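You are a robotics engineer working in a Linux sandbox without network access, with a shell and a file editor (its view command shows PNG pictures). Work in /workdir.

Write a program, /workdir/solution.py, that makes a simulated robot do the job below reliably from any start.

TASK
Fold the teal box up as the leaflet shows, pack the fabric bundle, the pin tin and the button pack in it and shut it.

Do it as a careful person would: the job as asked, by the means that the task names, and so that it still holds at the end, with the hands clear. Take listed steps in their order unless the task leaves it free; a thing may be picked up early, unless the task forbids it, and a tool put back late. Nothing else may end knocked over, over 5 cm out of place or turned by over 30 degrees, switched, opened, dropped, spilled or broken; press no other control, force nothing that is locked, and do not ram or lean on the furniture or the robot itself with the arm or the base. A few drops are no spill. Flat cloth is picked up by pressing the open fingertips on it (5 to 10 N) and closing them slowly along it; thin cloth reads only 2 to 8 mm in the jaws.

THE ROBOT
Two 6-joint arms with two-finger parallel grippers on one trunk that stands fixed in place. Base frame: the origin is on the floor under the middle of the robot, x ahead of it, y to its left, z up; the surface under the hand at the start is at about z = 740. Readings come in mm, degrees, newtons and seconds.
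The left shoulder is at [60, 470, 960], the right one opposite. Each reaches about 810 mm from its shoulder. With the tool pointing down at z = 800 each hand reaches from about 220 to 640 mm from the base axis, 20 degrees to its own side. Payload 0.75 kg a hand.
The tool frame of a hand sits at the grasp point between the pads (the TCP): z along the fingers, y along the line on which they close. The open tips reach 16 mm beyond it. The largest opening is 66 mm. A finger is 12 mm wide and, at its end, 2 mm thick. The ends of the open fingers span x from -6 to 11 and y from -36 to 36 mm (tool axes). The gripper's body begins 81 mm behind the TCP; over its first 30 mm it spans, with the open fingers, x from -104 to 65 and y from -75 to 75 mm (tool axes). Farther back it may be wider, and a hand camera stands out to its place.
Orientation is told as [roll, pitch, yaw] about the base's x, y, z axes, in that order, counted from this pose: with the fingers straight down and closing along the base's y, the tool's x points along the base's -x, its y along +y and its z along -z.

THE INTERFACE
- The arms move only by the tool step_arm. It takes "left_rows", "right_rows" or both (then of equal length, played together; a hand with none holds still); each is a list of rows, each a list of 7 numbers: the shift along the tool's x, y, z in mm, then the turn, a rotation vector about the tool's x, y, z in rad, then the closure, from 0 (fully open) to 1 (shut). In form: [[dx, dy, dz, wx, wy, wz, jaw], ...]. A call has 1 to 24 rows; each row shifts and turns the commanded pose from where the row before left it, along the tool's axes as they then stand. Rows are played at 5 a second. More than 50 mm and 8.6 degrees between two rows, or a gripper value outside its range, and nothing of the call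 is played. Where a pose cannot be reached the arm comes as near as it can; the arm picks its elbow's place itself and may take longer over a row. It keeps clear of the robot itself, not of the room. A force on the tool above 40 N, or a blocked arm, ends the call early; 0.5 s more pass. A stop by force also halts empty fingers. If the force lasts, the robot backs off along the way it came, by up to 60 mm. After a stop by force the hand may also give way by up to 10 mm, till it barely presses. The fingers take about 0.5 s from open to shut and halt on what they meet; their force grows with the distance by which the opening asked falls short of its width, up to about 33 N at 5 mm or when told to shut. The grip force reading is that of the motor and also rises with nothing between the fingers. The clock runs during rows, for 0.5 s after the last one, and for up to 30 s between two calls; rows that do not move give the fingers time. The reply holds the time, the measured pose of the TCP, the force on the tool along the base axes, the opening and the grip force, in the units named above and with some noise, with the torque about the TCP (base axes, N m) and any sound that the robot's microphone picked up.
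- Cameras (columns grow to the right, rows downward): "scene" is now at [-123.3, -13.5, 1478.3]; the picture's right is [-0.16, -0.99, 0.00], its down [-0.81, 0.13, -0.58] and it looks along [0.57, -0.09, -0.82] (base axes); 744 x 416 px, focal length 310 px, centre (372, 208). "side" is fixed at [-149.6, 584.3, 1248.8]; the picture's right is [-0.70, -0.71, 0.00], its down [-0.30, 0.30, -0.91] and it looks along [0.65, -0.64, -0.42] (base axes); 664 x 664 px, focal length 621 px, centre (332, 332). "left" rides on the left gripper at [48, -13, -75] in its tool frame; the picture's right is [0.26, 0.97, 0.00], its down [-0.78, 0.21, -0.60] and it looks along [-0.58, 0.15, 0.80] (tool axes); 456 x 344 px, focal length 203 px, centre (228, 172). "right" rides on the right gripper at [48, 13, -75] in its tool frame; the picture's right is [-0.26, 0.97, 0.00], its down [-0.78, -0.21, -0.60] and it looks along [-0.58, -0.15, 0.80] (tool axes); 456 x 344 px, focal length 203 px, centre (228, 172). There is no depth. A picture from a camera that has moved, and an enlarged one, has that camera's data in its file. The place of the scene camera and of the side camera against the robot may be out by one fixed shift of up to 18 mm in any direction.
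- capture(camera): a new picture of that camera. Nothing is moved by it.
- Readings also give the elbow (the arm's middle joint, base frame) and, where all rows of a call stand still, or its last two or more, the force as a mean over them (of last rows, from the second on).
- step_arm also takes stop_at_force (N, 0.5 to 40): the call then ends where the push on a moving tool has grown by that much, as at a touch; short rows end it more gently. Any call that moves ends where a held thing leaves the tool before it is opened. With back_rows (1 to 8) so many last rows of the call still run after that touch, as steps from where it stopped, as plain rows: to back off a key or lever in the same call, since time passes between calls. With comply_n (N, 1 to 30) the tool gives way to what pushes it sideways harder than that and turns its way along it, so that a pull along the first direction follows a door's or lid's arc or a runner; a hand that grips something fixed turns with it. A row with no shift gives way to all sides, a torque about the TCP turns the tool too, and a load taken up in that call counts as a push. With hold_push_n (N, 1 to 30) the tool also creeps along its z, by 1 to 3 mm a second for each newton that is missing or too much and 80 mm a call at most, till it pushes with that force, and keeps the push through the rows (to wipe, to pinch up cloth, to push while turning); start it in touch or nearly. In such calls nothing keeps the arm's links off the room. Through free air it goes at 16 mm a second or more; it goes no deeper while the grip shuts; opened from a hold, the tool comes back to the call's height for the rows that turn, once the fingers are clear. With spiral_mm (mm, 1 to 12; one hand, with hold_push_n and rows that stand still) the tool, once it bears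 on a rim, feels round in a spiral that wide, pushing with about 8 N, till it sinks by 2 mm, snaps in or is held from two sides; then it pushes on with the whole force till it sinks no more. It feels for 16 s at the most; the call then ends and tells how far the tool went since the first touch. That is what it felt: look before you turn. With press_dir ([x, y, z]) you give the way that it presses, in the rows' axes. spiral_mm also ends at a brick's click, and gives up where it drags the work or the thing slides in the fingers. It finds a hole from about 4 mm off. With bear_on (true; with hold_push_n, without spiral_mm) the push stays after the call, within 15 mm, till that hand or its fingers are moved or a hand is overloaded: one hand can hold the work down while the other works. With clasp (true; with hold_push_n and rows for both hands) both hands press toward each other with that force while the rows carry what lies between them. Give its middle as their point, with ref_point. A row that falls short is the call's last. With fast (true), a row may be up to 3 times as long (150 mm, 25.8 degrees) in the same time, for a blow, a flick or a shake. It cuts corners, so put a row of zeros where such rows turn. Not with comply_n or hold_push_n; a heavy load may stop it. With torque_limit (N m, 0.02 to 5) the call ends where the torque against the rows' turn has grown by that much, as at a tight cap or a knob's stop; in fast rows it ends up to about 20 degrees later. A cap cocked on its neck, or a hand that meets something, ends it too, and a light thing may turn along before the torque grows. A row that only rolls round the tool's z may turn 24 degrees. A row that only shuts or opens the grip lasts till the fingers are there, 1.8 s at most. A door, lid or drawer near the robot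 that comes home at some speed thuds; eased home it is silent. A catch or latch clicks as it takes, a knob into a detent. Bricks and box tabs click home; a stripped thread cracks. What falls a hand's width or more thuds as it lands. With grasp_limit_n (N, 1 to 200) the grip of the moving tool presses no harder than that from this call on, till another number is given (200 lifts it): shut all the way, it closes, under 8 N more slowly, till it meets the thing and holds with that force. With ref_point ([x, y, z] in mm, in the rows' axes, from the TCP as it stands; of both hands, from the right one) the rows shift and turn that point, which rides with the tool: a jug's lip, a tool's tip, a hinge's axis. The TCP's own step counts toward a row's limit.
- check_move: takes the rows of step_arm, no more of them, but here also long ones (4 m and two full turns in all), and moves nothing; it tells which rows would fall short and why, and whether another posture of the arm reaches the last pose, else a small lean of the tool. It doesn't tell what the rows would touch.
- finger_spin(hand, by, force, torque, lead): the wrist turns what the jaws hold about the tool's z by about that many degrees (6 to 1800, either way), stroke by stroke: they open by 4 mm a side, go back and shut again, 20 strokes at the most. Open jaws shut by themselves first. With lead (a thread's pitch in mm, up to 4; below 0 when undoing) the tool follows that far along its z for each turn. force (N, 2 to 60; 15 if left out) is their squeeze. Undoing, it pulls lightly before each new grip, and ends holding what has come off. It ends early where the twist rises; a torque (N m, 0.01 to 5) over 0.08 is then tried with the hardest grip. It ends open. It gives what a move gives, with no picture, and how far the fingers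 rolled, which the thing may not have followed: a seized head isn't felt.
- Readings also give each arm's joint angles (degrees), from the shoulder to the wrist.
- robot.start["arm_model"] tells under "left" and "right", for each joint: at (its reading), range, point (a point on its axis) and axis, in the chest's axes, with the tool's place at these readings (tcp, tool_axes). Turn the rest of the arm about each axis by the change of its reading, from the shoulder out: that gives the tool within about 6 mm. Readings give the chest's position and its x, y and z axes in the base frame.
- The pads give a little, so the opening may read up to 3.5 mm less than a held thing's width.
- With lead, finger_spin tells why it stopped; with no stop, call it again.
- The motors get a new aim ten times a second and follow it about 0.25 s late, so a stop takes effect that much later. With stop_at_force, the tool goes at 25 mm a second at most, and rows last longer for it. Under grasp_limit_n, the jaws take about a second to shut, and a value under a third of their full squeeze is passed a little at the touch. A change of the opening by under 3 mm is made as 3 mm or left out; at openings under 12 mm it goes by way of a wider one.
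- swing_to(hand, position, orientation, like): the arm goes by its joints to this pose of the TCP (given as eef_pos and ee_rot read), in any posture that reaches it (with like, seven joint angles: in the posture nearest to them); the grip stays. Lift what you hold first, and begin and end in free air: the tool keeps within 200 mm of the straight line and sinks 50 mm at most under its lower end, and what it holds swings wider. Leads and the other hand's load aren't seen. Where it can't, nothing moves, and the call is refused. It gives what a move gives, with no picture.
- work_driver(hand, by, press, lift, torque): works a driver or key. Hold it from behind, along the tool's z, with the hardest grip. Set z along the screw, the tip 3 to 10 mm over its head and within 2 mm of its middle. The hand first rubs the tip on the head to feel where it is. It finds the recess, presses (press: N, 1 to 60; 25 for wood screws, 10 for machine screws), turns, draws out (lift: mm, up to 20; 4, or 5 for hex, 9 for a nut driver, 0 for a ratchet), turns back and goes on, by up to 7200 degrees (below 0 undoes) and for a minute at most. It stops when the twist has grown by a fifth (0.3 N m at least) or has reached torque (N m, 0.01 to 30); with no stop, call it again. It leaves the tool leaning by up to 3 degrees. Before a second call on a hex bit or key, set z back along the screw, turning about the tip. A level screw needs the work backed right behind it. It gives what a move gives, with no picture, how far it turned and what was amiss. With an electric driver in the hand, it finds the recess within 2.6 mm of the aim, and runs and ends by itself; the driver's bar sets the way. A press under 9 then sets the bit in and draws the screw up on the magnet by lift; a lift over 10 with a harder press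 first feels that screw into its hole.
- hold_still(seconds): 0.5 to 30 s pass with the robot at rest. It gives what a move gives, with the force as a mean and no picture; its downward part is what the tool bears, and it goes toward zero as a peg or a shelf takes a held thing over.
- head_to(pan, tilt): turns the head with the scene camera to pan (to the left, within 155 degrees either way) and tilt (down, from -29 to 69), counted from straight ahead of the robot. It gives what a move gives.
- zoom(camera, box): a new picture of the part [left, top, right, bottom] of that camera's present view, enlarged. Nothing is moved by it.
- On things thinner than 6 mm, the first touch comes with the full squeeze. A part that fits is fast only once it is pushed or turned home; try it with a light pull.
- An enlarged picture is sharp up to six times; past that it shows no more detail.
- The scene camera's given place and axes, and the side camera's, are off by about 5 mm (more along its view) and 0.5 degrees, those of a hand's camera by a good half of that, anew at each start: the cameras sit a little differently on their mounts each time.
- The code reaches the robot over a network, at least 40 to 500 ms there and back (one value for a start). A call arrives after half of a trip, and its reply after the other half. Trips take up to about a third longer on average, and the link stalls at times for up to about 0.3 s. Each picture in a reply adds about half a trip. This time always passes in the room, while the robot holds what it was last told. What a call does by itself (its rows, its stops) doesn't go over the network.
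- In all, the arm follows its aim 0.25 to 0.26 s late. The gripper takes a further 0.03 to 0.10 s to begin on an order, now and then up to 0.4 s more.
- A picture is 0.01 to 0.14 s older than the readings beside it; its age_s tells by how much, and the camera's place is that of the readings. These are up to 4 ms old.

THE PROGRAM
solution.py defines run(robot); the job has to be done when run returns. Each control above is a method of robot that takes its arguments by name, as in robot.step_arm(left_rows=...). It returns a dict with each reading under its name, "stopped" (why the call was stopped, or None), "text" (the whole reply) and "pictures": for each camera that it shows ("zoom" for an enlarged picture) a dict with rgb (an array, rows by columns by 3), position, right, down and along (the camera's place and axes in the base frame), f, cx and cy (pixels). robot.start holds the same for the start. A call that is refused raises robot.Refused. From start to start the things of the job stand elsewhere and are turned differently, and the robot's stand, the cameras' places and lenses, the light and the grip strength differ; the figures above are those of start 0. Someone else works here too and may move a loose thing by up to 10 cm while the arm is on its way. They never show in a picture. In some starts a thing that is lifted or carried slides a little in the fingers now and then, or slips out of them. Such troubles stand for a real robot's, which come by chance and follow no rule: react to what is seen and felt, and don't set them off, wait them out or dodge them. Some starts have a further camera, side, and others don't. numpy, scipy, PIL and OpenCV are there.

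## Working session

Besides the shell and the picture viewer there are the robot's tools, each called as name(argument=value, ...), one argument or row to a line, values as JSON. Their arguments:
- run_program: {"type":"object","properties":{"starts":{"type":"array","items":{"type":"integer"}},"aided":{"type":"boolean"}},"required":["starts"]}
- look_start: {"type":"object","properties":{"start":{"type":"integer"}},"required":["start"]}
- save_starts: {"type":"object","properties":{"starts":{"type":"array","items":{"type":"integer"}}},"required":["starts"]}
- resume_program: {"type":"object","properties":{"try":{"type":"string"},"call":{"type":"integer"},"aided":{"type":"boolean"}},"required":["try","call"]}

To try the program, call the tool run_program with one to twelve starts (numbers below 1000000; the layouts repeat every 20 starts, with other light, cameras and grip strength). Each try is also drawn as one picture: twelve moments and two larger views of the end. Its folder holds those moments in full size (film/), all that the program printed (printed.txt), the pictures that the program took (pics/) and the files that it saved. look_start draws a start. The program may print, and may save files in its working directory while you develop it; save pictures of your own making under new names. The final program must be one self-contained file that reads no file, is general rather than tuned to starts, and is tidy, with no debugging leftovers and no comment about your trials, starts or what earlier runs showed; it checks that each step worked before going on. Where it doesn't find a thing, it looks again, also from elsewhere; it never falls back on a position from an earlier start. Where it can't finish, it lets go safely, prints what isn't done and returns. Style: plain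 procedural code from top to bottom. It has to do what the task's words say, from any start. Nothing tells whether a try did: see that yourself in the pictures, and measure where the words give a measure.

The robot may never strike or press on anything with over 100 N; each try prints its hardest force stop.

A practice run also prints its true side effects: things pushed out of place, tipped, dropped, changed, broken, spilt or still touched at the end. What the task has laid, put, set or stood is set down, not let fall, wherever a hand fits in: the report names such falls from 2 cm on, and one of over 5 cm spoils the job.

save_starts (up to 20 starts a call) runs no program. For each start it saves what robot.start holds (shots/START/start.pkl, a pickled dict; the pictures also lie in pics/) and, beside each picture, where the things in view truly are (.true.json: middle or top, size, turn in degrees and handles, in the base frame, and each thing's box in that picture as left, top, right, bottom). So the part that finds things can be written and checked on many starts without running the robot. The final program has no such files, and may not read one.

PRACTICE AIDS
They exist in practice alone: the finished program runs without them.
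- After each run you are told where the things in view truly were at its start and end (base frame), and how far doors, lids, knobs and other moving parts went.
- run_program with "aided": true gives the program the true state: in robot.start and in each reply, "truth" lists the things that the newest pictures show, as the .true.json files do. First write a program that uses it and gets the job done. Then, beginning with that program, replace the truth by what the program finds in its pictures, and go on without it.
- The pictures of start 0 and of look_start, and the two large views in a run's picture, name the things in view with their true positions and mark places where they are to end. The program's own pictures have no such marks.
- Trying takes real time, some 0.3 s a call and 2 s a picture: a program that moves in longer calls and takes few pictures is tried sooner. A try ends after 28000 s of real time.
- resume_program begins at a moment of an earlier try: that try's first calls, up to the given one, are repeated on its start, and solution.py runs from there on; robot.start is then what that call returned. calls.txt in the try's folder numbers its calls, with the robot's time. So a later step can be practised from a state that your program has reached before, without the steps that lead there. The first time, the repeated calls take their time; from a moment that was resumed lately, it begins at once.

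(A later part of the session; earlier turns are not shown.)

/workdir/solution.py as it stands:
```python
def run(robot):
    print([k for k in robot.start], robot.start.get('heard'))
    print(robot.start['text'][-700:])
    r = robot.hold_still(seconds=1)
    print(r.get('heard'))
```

resume_program(
  try="054_start2",
  call=254,
)

```text
start 2: the program ran to its end; ended at 531 s after 1 calls; force stops 1, the hardest at 42 N; side effects: kit box front is still touched; kit box roll is still touched; kit box inner is still touched; picture: runs/055_start2/film.png
truly, at the start (base frame, mm): teal box middle [459.0, -90.0, 741.0], turned -150.0 degrees; fabric bundle middle [353.0, 280.0, 749.0], turned 127.0 degrees; teal box inside top [459.0, -91.0, 743.0], turned -150.0 degrees; pin tin middle [455.0, 275.0, 749.0], turned -37.0 degrees; button pack middle [601.0, 262.0, 749.0], turned -54.0 degrees; teal box right front ear middle [310.0, -46.0, 741.0], turned to -0.0 degrees (shut 90.0, open 0.0); teal box front wall middle [403.0, 8.0, 741.0], turned to -0.0 degrees (shut 90.0, open 0.0); teal box wall top middle [388.0, 33.0, 741.0], turned to -0.0 degrees (shut 90.0, open 0.0); teal box right side middle [366.0, -143.0, 741.0], turned to -0.0 degrees (shut 90.0, open 0.0); teal box inner wall middle [374.0, 57.0, 741.0], turned to -0.0 degrees (shut 90.0, open 0.0); teal box left front ear middle [495.0, 61.0, 741.0], turned to -0.0 degrees (shut 90.0, open 0.0); teal box left side middle [552.0, -36.0, 741.0], turned to -0.0 degrees (shut 90.0, open 0.0); teal box right back ear middle [422.0, -240.0, 741.0], turned to 0.0 degrees (shut 90.0, open 0.0); teal box back wall middle [515.0, -187.0, 741.0], turned to -0.0 degrees (shut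 90.0, open 0.0); teal box left back ear middle [607.0, -133.0, 741.0], turned to 0.0 degrees (shut 90.0, open 0.0); teal box right lid wing middle [486.0, -331.0, 741.0], turned to 0.0 degrees (shut 90.0, open 0.0)
truly, at the end (base frame, mm): teal box middle [406.0, -36.0, 742.0], turned -163.0 degrees; fabric bundle middle [353.0, 280.0, 749.0], turned 127.0 degrees; teal box inside top [406.0, -37.0, 744.0], turned -163.0 degrees; pin tin middle [455.0, 275.0, 749.0], turned -37.0 degrees; button pack middle [601.0, 262.0, 749.0], turned -54.0 degrees; teal box left front ear middle [431.0, 59.0, 769.0], turned to 89.8 degrees (shut 90.0, open 0.0); teal box right front ear middle [331.0, 28.0, 768.0], turned to 89.8 degrees (shut 90.0, open 0.0); teal box front wall middle [380.0, 47.0, 768.0], turned to 90.3 degrees (shut 90.0, open 0.0); teal box inner wall middle [382.0, 41.0, 769.0], turned to 99.3 degrees (shut 90.0, open 0.0); teal box wall top middle [381.0, 43.0, 794.0], turned to 81.2 degrees (shut 90.0, open 0.0); teal box right side middle [327.0, -60.0, 767.0], turned to 88.9 degrees (shut 90.0, open 0.0); teal box left side middle [484.0, -12.0, 769.0], turned to 88.9 degrees (shut 90.0, open 0.0); teal box right back ear middle [380.0, -134.0, 768.0], turned to 83.0 degrees (shut 90.0, open 0.0); teal box left back ear middle [482.0, -102.0, 769.0], turned to 83.8 degrees (shut 90.0, open 0.0); teal box back wall middle [439.0, -143.0, 743.0], turned to 0.2 degrees (shut 90.0, open 0.0); teal box lid middle [471.0, -245.0, 743.0], turned to -0.0 degrees (shut 90.0, open 0.0)
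truly, parts that move: teal box right front ear turns from 90 (shut) to 0 (open) degrees: -0 at the start, -22.8 to 146.8 on the way, 89.8 at the end; teal box front wall turns from 90 (shut) to 0 (open) degrees: -0 at the start, -0 to 90.6 on the way, 90.3 at the end; teal box wall top turns from 90 (shut) to 0 (open) degrees: -0 at the start, -0 to 96.1 on the way, 81.2 at the end; teal box right side turns from 90 (shut) to 0 (open) degrees: -0 at the start, -0 to 144.4 on the way, 88.9 at the end; teal box inner wall turns from 90 (shut) to 0 (open) degrees: -0 at the start, -0 to 109.8 on the way, 99.3 at the end; teal box left front ear turns from 90 (shut) to 0 (open) degrees: -0 at the start, -3.7 to 140.8 on the way, 89.8 at the end; teal box left side turns from 90 (shut) to 0 (open) degrees: -0 at the start, -0 to 136.4 on the way, 88.9 at the end; teal box right back ear turns from 90 (shut) to 0 (open) degrees: 0 at the start, -22.8 to 142.3 on the way, 83 at the end
['stopped', 'text', 'time', 'left_eef_pos', 'left_ee_rot', 'left_wrist_force', 'left_ft_torque', 'left_width', 'left_grip_force', 'left_joint angles', 'left_elbow', 'right_eef_pos', 'right_ee_rot', 'right_wrist_force', 'right_ft_torque', 'right_width', 'right_grip_force', 'right_joint angles', 'right_elbow', "right joints allow a turn about the tool's z of", 'chest position', 'chest axes', 'head pan, tilt', 'stops so far', 'stopped in row 3 (right hand)', 'pictures', 'arm_model'] None
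bow: [254.0, 264.9, 1078.1]
right_eef_pos: [321.1, 10.3, 807.7]
right_ee_rot: [-18.4, -15.4, 104.7]
right_wrist_force: [0.3, 1.2, 2.7]
right_ft_torque: [-0.22, 0.11, 0.0]
right_width: 0.0
right_grip_force: 0.1
right_joint angles: [62.9, 36.1, 0.0, 90.0, -7.6, 30.7, -33.6]
right_elbow: [162.1, -270.1, 1167.0]
right joints allow a turn about the tool's z of: [210.0, -140.0]
chest position: [-0.1, -0.2, 960.0]
chest axes: [[1.0, 0.0, 0.0], [0.0, 1.0, 0.0], [0.0, 0.0, 1.0]]
head pan, tilt: [0.0, 54.1]
stops so far: 1, the hardest at 42 N
stopped in row 3 (right hand): the force on the tool passed its limit at 42 N (the readings are from after the stop); the commanded pose is now the measured one
None
```

```bash
cd /workdir && ls dev/pack.py 2>&1; grep -n "def roll_over" -A 78 dev/fold.py
```

```text
ls: cannot access 'dev/pack.py': No such file or directory
273:def roll_over():
274-    """Folds the wall top over the ears, with both sides held upright, and the inner wall down against the front wall."""
275-    pinch_near_wall()
276-    held = tip("right")[0] * [1, 1, 0] + goal("right")[0] * [0, 0, 1], *goal("right")[1:3]
277-    move(right=pushing(held, 0, 0, -20))
278-
279-    def finger(x, y, z, gap, force=(0, 0, 0), lean=(-28, -24), roll=0):
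280-        across = (-cosd(roll), -sind(roll), 0)
281-        return pushing(finger_at(on_box(x, y, z), tool_on_box(*lean, across), gap, -along_box(*across)), *force)
282-
283-    press = (0, 0, -1.5)
284-    come_over(0, 2, 130, left=finger(-50, -180, 56, 66))
285-    move(left=[finger(-50, -140, 58, 66, (0, 0.5, 0)), finger(-50, -110, 71, 66, (0, 0.7, 0)), finger(-48, -86, 71, 66, (0, 1.2, 0))],
286-         right=pushing(held, -2.5, -0.7, -20), speed=5)
287-    debug("wall up")
288-    move(left=[finger(-35, -86, 71, 52, (1, 1.2, 0))] * 2, speed=3)
289-    debug("side in")
290-    move(left=[finger(-35, -70, 67, 52, (1, 1, -1)), finger(-35, -62, 58, 52, (1, 0.5, -2))], speed=3)
291-    debug("top over")
292-    locate("top", "inner", expect={"front": 91, "top": 35, "near side": 92, "far side": 92, "near front ear": 90, "far front ear": 90})
293-    if folded("top") + folded("inner") < 40:
294-        raise Trouble("the wall top doesn't fold")
295-    move(left=[finger(-38, -60, 56, 66, press), finger(-38, -60, 54, 66, press, (-24, -22), 10), finger(-44, -60, 54, 66, press, (-18, -18), 45),
296-               finger(-44, -60, 52, 56, press, (-8, -12), 90)], right=pushing(held, 0.5, 0, -20), speed=5)
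297-    debug("rolled")
298-    move(left=[finger(-44, -57, 42, 44, press, (-6, -10), 90), finger(-44, -56, 34, 36, press, (-6, -6), 90),
299-               finger(-44, -56, 20, 34, press, (-6, -2), 90), finger(-44, -56, 6, 33, (0, 0, -1), (-6, 0), 90)], speed=4)
300-    debug("floor")
301-    move(left=[finger(-44, -64, 6, 25, lean=(-6, 0), roll=90), finger(-44, -72, 6, 17, lean=(-6, 0), roll=90)], speed=2)
302-    squeeze = (on_box(-44, SANDWICH, 6), tool_on_box(-6, 0, (0, -1, 0)), 0)
303-    move(left=[squeeze] * 4, grasp_limit_n=10)
304-    move(left=pushing(squeeze, 0, 0, -3))
305-    debug("squeezed")
306-
307-
308-def press_tabs_home():
309-    let_go("right")
310-    park("right")
311-    locate("front", "top", "inner", "near side", "far side", expect={"front": 90, "top": 75, "inner": 103, "near side": 90, "far side": 89})
312-    top = (on_box(62, SANDWICH + 1, 54), tool_on_box(22, 16, (1, 0, 0)), 2)
313-    move(right=(on_box(85, 30, 110), *top[1:]), swing=True)
314-    come_over(12, 1, 95, right=top)
315-    move(right=top, speed=3)
316-    for force in (10, 18, 25, 31):
317-        move(right=[pushing(top, 0, 0, -force)] * 2, speed=3)
318-        debug(f"press {force}")
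319-        if state["clicks"] >= 2:
320-            break
321-    park("right", height=100)
322-    let_go("left", 40)
323-    park("left")
324-    locate("front", "top", "inner", "near side", "far side", expect={"front": 90, "top": 80, "inner": 99, "near side": 90, "far side": 89})
325-
326-
327-def latched():
328-    return folded("front") > 84 and state["clicks"] >= 2
329-
330-
331-def close_front():
332-    repeat_until(lambda: folded("front") > 20, raise_front, "the front wall can't be raised")
333-    repeat_until(latched, lambda: (roll_over(), press_tabs_home()), "the front wall isn't latched")
334-
335-
336-# ---------------------------------------------------------------- back wall, wings and flap
337-
338-def on_lid(x, length, above=0, back=None, lid=None):
339-    """A point `length` from the lid's crease and `above` its middle plane, on the side that ends up inside."""
340-    angles = {"back": folded("back") if back is None else back, "lid": folded("lid") if lid is None else lid}
341-    return on_box(*on_panel("lid", angles, (x, LID_HINGE + length, CARD / 2 + above)))
342-
343-
344-def tool_on_lid(rise, skew=0, roll=0):
345-    """Tool axes that point down along a panel rising by `rise` and close across its faces."""
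346-    up, face = along_box(0, cosd(rise), sind(rise)), along_box(0, -sind(rise), cosd(rise))
347-    return turn(up * np.radians(roll)) @ axes(-cosd(skew) * up - sind(skew) * along_box(1, 0, 0), face)
348-
349-
350-def front_wall_station(box, gap=0, tilt=0):
351-    """The left fingers round the finished front wall of a box, tipped by `tilt` about its front edge."""
```

```bash
cd /workdir && wc -l dev/*.py && cat mk.py && cat ed.py && cat dev/base.py
```

```text
    20 dev/a1.py
    13 dev/a2.py
    30 dev/a3.py
    28 dev/a4.py
    20 dev/a5.py
    19 dev/a6.py
   360 dev/base.py
    54 dev/dbg.py
    30 dev/e1.py
     3 dev/e10.py
    32 dev/e11.py
    21 dev/e12.py
    35 dev/e13.py
    27 dev/e14.py
    21 dev/e15.py
    31 dev/e16.py
    20 dev/e17.py
    25 dev/e18.py
    35 dev/e19.py
    24 dev/e2.py
    18 dev/e20.py
    27 dev/e21.py
    18 dev/e22.py
    21 dev/e23.py
    17 dev/e24.py
    23 dev/e25.py
    24 dev/e26.py
    21 dev/e27.py
    33 dev/e28.py
    42 dev/e29.py
    29 dev/e3.py
    28 dev/e30.py
    39 dev/e31.py
    22 dev/e32.py
    73 dev/e33.py
    39 dev/e34.py
    25 dev/e4.py
     7 dev/e5.py
    20 dev/e6.py
    32 dev/e7.py
     6 dev/e8.py
    24 dev/e9.py
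    10 dev/f1.py
    60 dev/fake.py
   553 dev/fold.py
    93 dev/fold_old.py
    12 dev/g1.py
    20 dev/g2.py
     8 dev/g3.py
    14 dev/g4.py
    16 dev/g5.py
    48 dev/geo.py
    22 dev/kin.py
    43 dev/lib0.py
     6 dev/lidx.py
   306 dev/look.py
    18 dev/olddata.py
    18 dev/rect.py
    15 dev/t1.py
   207 dev/track.py
    28 dev/tt.py
    13 dev/tv.py
    46 dev/vis.py
  2992 total
#!/usr/bin/env python3
"""mk.py exp.py [run call] : builds solution.py from dev parts; with run+call embeds that checkpoint (resume(r) restores it)"""
import sys,base64,glob,pickle,os,zlib
parts=[p for p in ('base','look','track','fold','pack') if os.path.exists(f'dev/{p}.py')]
s=''.join(open(f'dev/{p}.py').read() for p in parts)+open('dev/dbg.py').read()
if len(sys.argv)>2:
    f=glob.glob(f'runs/{sys.argv[2]}*/ck{sys.argv[3]}.pkl')[0]; st=pickle.load(open(f,'rb'))
    for k,v in list(st.items()):
        if k.endswith(' view'): st[k]=dict(v,rgb=v['rgb']*0)
    st.pop('dcam',None)
    import numpy as np
    for h in('left','right'): st[h]['push']=np.r_[st[h]['push'],0,0,0][:6]
    s+=f'''
CK={base64.b64encode(zlib.compress(pickle.dumps(st)))!r}
def resume(r):
    global robot
    import base64,zlib
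    robot=Counting(r); NC[0]={sys.argv[3]}; state.update(pickle.loads(zlib.decompress(base64.b64decode(CK)))); state['outline']=outline_map()
'''
    print(f)
open('solution.py','w').write(s+open(sys.argv[1]).read())
def sub(path,*pairs):
    s=open(path).read()
    for a,b in pairs:
        assert s.count(a)==1,(path,s.count(a),a)
        s=s.replace(a,b)
    open(path,'w').write(s)
def cut(path,start,end,new):
    s=open(path).read(); i=s.index(start); j=s.index(end,i) if end else len(s)
    open(path,'w').write(s[:i]+new+s[j:])
import re

import numpy as np
import cv2
from scipy import ndimage
from scipy.optimize import least_squares
from scipy.spatial.transform import Rotation

HANDS = ("left", "right")
TABLE = 740.0
DOWN = np.diag([-1.0, 1.0, -1.0])

robot = None
state = {}


class Trouble(Exception):
    pass


# ---------------------------------------------------------------- small geometry

def turn(v):
    return cv2.Rodrigues(np.asarray(v, float))[0]


def turn_of(R):
    return Rotation.from_matrix(R).as_rotvec()


def rx(a):
    c, s = np.cos(a), np.sin(a)
    return np.array([[1, 0, 0], [0, c, -s], [0, s, c]])


def ry(a):
    c, s = np.cos(a), np.sin(a)
    return np.array([[c, 0, s], [0, 1, 0], [-s, 0, c]])


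def rz(a):
    c, s = np.cos(a), np.sin(a)
    return np.array([[c, -s, 0], [s, c, 0], [0, 0, 1]])


def unit(v):
    v = np.asarray(v, float)
    return v / np.linalg.norm(v)


def wrap(a):
    return (a + np.pi) % (2 * np.pi) - np.pi


def sind(a):
    return np.sin(np.radians(a))


def cosd(a):
    return np.cos(np.radians(a))


# ---------------------------------------------------------------- arm model

SHOULDER = {"left": np.array([60.0, 470.0, 960.0]), "right": np.array([60.0, -470.0, 960.0])}
UPPER_ARM = np.array([59.55, 0.0, 300.0])
FOREARM = 300.0
HAND = 199.7
FLANGE = np.array([[0, 0, 1.0], [0, 1, 0], [-1, 0, 0]])
TIP = np.array([3.0, 0.0, 16.0])
OPENING = 66.0
STIFFNESS = np.array([43, 265, 227, 10.4, 37, 10.4])
LIMITS = np.radians([[-175, -104, 2, -175, -105, -175], [175, 70, 178, 175, 126, 175]])


def chain(hand, q):
    """Elbow, wrist, TCP and tool axes for the joint angles q."""
    upper = rz(q[0]) @ ry(q[1])
    elbow = SHOULDER[hand] + upper @ UPPER_ARM
    fore = upper @ ry(q[2] - np.pi / 2)
    wrist = elbow + FOREARM * fore[:, 0]
    R = fore @ rx(q[3]) @ ry(q[4]) @ rx(q[5]) @ FLANGE
    return elbow, wrist, wrist + HAND * R[:, 2], R


def push_lead(hand, q, push):
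    """How far the aim must lead each joint for the fingertips to push with a force and a torque (N, N mm)."""
    elbow, wrist, p, R = chain(hand, q)
    p = p + R @ TIP
    across = rz(q[0])[:, 1]
    fore = unit(wrist - elbow)
    joints = [(SHOULDER[hand], [0, 0, 1]), (SHOULDER[hand], across), (elbow, across), (wrist, fore),
              (wrist, turn(fore * q[3]) @ across), (wrist, R[:, 2])]
    return np.array([(np.cross(p - at, push[:3]) + push[3:]) @ axis for at, axis in joints]) / 1000 / STIFFNESS


def joints_for(hand, p, R, like):
    """Joint angles of a TCP pose, in the wrist posture nearest to `like`; None if out of reach."""
    w = p - HAND * R[:, 2] - SHOULDER[hand]
    out = np.hypot(w[0], w[1])
    d = np.hypot(out, w[2])
    a = np.linalg.norm(UPPER_ARM)
    if d > a + FOREARM - 0.01:
        return None
    q0 = np.arctan2(w[1], w[0])
    rise = np.arctan2(w[2], out)
    q1 = np.pi / 2 - rise - np.arccos((a * a + d * d - FOREARM ** 2) / (2 * a * d)) - np.arctan2(UPPER_ARM[0], UPPER_ARM[2])
    dip = np.arccos((FOREARM ** 2 + d * d - a * a) / (2 * FOREARM * d)) - rise
    M = (rz(q0) @ ry(dip)).T @ R @ FLANGE.T
    wrist = np.array([np.arctan2(M[1, 0], -M[2, 0]), np.arccos(np.clip(M[0, 0], -1, 1)), np.arctan2(M[0, 1], M[0, 2])])
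    both = [like[3:] + wrap(w - like[3:]) for w in (wrist, wrist * [1, -1, 1] + [np.pi, 0, np.pi])]
    return np.r_[q0, q1, dip - q1 + np.pi / 2, min(both, key=lambda w: np.abs(w - like[3:]).sum())]


def read_pose(hand, reply):
    R = Rotation.from_euler("xyz", reply[hand + "_ee_rot"], degrees=True).as_matrix() @ DOWN
    return np.array(reply[hand + "_eef_pos"], float), R


def read_joints(hand, reply):
    mirror = [-1, 1, 1, 1, 1, 1] if hand == "left" else [1, 1, 1, 1, 1, 1]
    told = np.radians(np.array(reply[hand + "_joint angles"])[[0, 1, 3, 4, 5, 6]]) * mirror
    if hand == "left":
        told[[3, 5]] *= -1
    q = joints_for(hand, *read_pose(hand, reply), told)
    return told if q is None or abs(told[4]) < 0.1 else q


def tip_pose(hand, q):
    """Where the point between the fingertips truly is at the read joint angles q."""
    arm = state[hand]
    _, _, p, R = chain(hand, q + arm["offset"])
    return p + arm["shift"] + R @ TIP, R


def tip_joints(hand, p, R, like):
    arm = state[hand]
    q = joints_for(hand, p - arm["shift"] - R @ TIP, R, like + arm["offset"])
    return None if q is None else q - arm["offset"]


def tip(hand):
    return tip_pose(hand, state[hand]["q"])


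def joint_load(hand, q):
    """Share of its usual gravity load that each joint bears; friction grows with it."""
    elbow, wrist, p, _ = chain(hand, q)
    out = np.array([np.cos(q[0]), np.sin(q[0]), 0])
    e, w, g = ((x - SHOULDER[hand]) @ out for x in (elbow, wrist, (wrist + p) / 2))
    shoulder = (0.85 * e + 0.45 * w + 0.9 * g) / 815
    bend = (0.45 * (w - e) + 0.9 * (g - e)) / 365
    return np.array([1, 0.25 + 0.75 * shoulder, 0.25 + 0.75 * bend, 1, 1, 1])


# ---------------------------------------------------------------- moving

def begin(the_robot):
    global robot
    robot = the_robot
    state.update(reply=robot.start, fold={}, clicks=0, carrying=False)
    for hand in HANDS:
        q = read_joints(hand, robot.start)
        state[hand] = dict(q=q, goal=q, aim=read_pose(hand, robot.start), way=np.zeros(6), trim=np.zeros(6), gap=OPENING, push=np.zeros(6),
                           lag=np.radians([[0.18, 0.8, 0.55, 0.0, 0.48, 0.3], [-0.18, -1.3, -0.85, -0.5, -0.48, 0.0]]),
                           offset=np.zeros(6), shift=np.zeros(3), mount=np.zeros(6))


def note(reply):
    state["reply"] = reply
    state["clicks"] += reply.get("heard", "").count("click")
    for hand in HANDS:
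        state[hand]["q"] = read_joints(hand, reply)


def joint_lead(hand, q, way):
    """How far the aim must lead each joint to overcome its friction."""
    lag = state[hand]["lag"]
    return (lag.mean(0) + way * (lag[0] - lag[1]) / 2) * joint_load(hand, q)


def row_to(hand, q, gap, push):
    """The row that takes the aim to where the joints come to stand at q."""
    arm = state[hand]
    way = np.clip(arm["way"] + (q - arm["goal"]) / np.radians([0.1, 0.15, 0.25, 0.3, 0.3, 0.3]), -1, 1)
    arm["trim"] = arm["trim"] * np.clip(1 - np.abs(way - arm["way"]), 0, 1) * np.exp(-np.abs(q - arm["goal"]) / 0.2)
    arm.update(way=way, goal=q, gap=gap, push=push)
    _, _, p, R = chain(hand, q + joint_lead(hand, q, way) + push_lead(hand, q, push) + arm["trim"])
    p0, R0 = arm["aim"]
    arm["aim"] = (p, R)
    return np.r_[R0.T @ (p - p0), turn_of(R0.T @ R), np.clip(1 - gap / OPENING, 0, 1)]


def split_row(row, n):
    step = turn(row[3:6] / n)
    rows, shift = [], row[:3] / n
    for _ in range(n):
        rows.append([float(x) for x in np.r_[shift, row[3:6] / n, row[6]]])
        shift = step.T @ shift
    return rows


def take_up(hand):
    """After a call that ended early: goes on from where the hand stands."""
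    state[hand].update(goal=state[hand]["q"], aim=read_pose(hand, state["reply"]), way=np.zeros(6), trim=np.zeros(6), push=np.zeros(6))


def play(tracks, **options):
    """Plays lists of (joint angles, finger gap, push), of equal length for both hands; returns why it ended early."""
    rows, owner = {hand: [] for hand in tracks}, []
    for index, points in enumerate(zip(*tracks.values())):
        long = [row_to(hand, *point) for hand, point in zip(tracks, points)]
        n = max(1 + int(max(np.linalg.norm(r[:3]) / 49, np.linalg.norm(r[3:6]) / 0.148)) for r in long)
        owner += [index] * n
        for hand, row in zip(tracks, long):
            rows[hand] += split_row(row, n)
    for k in range(0, len(owner), 24):
        note(robot.step_arm(**{hand + "_rows": rows[hand][k:k + 24] for hand in rows}, **options))
        short = [key + str(value) for key, value in state["reply"].items() if "out of reach" in key]
        stopped = state["reply"]["stopped"] or (short[0] if short else None)
        if stopped:
            held = {hand: [(state[hand]["goal"], state[hand]["gap"], state[hand]["push"])] * (owner[-1] + 1) for hand in HANDS}
            for hand in HANDS:
                take_up(hand)
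            row = re.search(r"row (\d+)", stopped)
            if "left the tool" in stopped and not state["carrying"]:
                rest = owner[min(k + int(row.group(1)), len(owner) - 1)] if row else owner[-1]
                return play({hand: tracks.get(hand, held[hand])[rest:] for hand in HANDS}, **options)
            return stopped
    return None


def goal(hand):
    return (*tip_pose(hand, state[hand]["goal"]), state[hand]["gap"], state[hand]["push"])


def lay_out(paths, speed, swivel):
    """Joint tracks along straight lines through the stations (tip point, tool axes, finger gap)."""
    last = {hand: goal(hand) for hand in paths}
    q = {hand: state[hand]["goal"] for hand in paths}
    tracks = {hand: [] for hand in paths}
    for k in range(max(map(len, paths.values()))):
        ends = {hand: path[min(k, len(path) - 1)] for hand, path in paths.items()}
        ends = {hand: (*end[:3], np.concatenate([*end[3:], np.zeros(6)])[:6]) for hand, end in ends.items()}
        twist = {hand: turn_of(last[hand][1].T @ ends[hand][1]) for hand in paths}
        n = max(1 + int(max(np.linalg.norm(ends[h][0] - last[h][0]) / speed, np.linalg.norm(twist[h]) / np.radians(swivel),
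                            np.linalg.norm((ends[h][3] - last[h][3])[:3]) / 4)) for h in paths)
        for hand in paths:
            (p0, R0, g0, f0), (p1, _, g1, f1) = last[hand], ends[hand]
            for s in np.arange(1, n + 1) / n:
                q[hand] = tip_joints(hand, p0 + s * (p1 - p0), R0 @ turn(s * twist[hand]), q[hand])
                if q[hand] is None or (q[hand] < LIMITS[0]).any() or (q[hand] > LIMITS[1]).any():
                    raise Trouble(f"the {hand} hand can't reach {np.round(p1)}")
                tracks[hand].append((q[hand], g0 + s * (g1 - g0), f0 + s * (f1 - f0)))
        last = ends
    return tracks


def learn_friction(hand):
    arm = state[hand]
    aim = joints_for(hand, *arm["aim"], arm["q"])
    if aim is None:
        return
    seen = (aim - arm["q"]) / joint_load(hand, arm["q"])
    for j in range(6):
        if abs(arm["way"][j]) == 1:
            side = int(arm["way"][j] < 0)
            arm["lag"][side, j] += 0.3 * np.clip(seen[j] - arm["lag"][side, j], -0.012, 0.012)


def settle(hands, within=1.0, tries=4):
    """Corrects the aim in free air until the fingertips stand where they should."""
    for _ in range(tries):
        tracks = {}
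        for hand in hands:
            arm = state[hand]
            if np.linalg.norm(tip(hand)[0] - goal(hand)[0]) <= within:
                continue
            miss = arm["goal"] - arm["q"]
            acts = np.abs(miss) > np.radians([0.04, 0.04, 0.06, 0.12, 0.12, 0.5])
            same = miss * arm["way"] > 0
            before = joint_lead(hand, arm["goal"], arm["way"])
            arm["way"] = np.where(acts, np.sign(miss), arm["way"])
            change = joint_lead(hand, arm["goal"], arm["way"]) - before
            arm["trim"] = np.where(acts, np.where(same, arm["trim"] + miss - change, -0.12 * change), arm["trim"])
            tracks[hand] = [(arm["goal"], arm["gap"], arm["push"])] * 2
        if not tracks:
            return
        play(tracks)


def posture(hand, p, R):
    """The usual joint angles for a pose of the fingertips; None if there are none."""
    q = tip_joints(hand, p, R, np.radians([0, 0, 0, 0, 60, 0]))
    if q is not None and q[4] < 0 and abs(q[3]) > np.pi / 3:
        q = tip_joints(hand, p, R, q * [1, 1, 1, 1, -1, 1] + [0, 0, 0, np.pi, 0, np.pi])
    if q is not None:
        q = wrap(q)
    return None if q is None or (q < LIMITS[0]).any() or (q > LIMITS[1]).any() else q


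def lay_out_by_joints(paths, speed):
    """Joint tracks that go from station to station with all joints turning evenly."""
    last = {hand: (state[hand]["goal"], state[hand]["gap"]) for hand in paths}
    tracks = {hand: [] for hand in paths}
    for k in range(max(map(len, paths.values()))):
        ends = {}
        for hand, path in paths.items():
            p, R, gap = path[min(k, len(path) - 1)][:3]
            ends[hand] = (posture(hand, p, R), gap)
            if ends[hand][0] is None:
                raise Trouble(f"the {hand} hand can't reach {np.round(p)}")
        n = max(1 + int(max(np.linalg.norm(tip_pose(h, ends[h][0])[0] - tip_pose(h, last[h][0])[0]) / speed,
                            np.abs(ends[h][0] - last[h][0]).max() / 0.14)) for h in paths)
        for hand in paths:
            (q0, g0), (q1, g1) = last[hand], ends[hand]
            tracks[hand] += [(q0 + s * (q1 - q0), g0 + s * (g1 - g0), np.zeros(6)) for s in np.arange(1, n + 1) / n]
        last = ends
    return tracks


def move(speed=35, swivel=7, within=None, swing=False, **paths):
    options = {k: paths.pop(k) for k in list(paths) if k not in HANDS}
    paths = {hand: path if isinstance(path, list) else [path] for hand, path in paths.items()}
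    tracks = lay_out_by_joints(paths, speed) if swing else lay_out(paths, speed, swivel)
    if within:
        for track in tracks.values():
            track.append(track[-1])
    stopped = play(tracks, **options)
    if stopped:
        raise Trouble(stopped)
    if within:
        for hand in paths:
            learn_friction(hand)
        settle(list(paths), within)


def axes(along, across):
    """Tool axes with the fingers along `along` and closing as nearly as can be along `across`."""
    z = unit(along)
    y = unit(np.asarray(across, float) - z * (z @ across))
    return np.array([np.cross(y, z), y, z]).T



def leaning(hand, p, lean, roll=0):
    """Tool axes at p whose top leans toward the hand's own shoulder, rolled about the fingers."""
    heading = np.arctan2(*(p - SHOULDER[hand])[1::-1])
    return rz(heading) @ ry(np.radians(-lean)) @ DOWN @ rz(np.radians(roll))


def wrist_reach(hand, p, R):
    return np.linalg.norm(p - (HAND + TIP[2]) * R[:, 2] - SHOULDER[hand])


def felt_force(hand):
    """The force at the fingertips that explains best why the joints fall short of their goal."""
    arm = state[hand]
    leads = np.array([push_lead(hand, arm["goal"], f) for f in np.eye(6)[:3]]).T
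    return np.r_[np.linalg.lstsq(leads, arm["goal"] - arm["q"], rcond=None)[0], 0, 0, 0]
```

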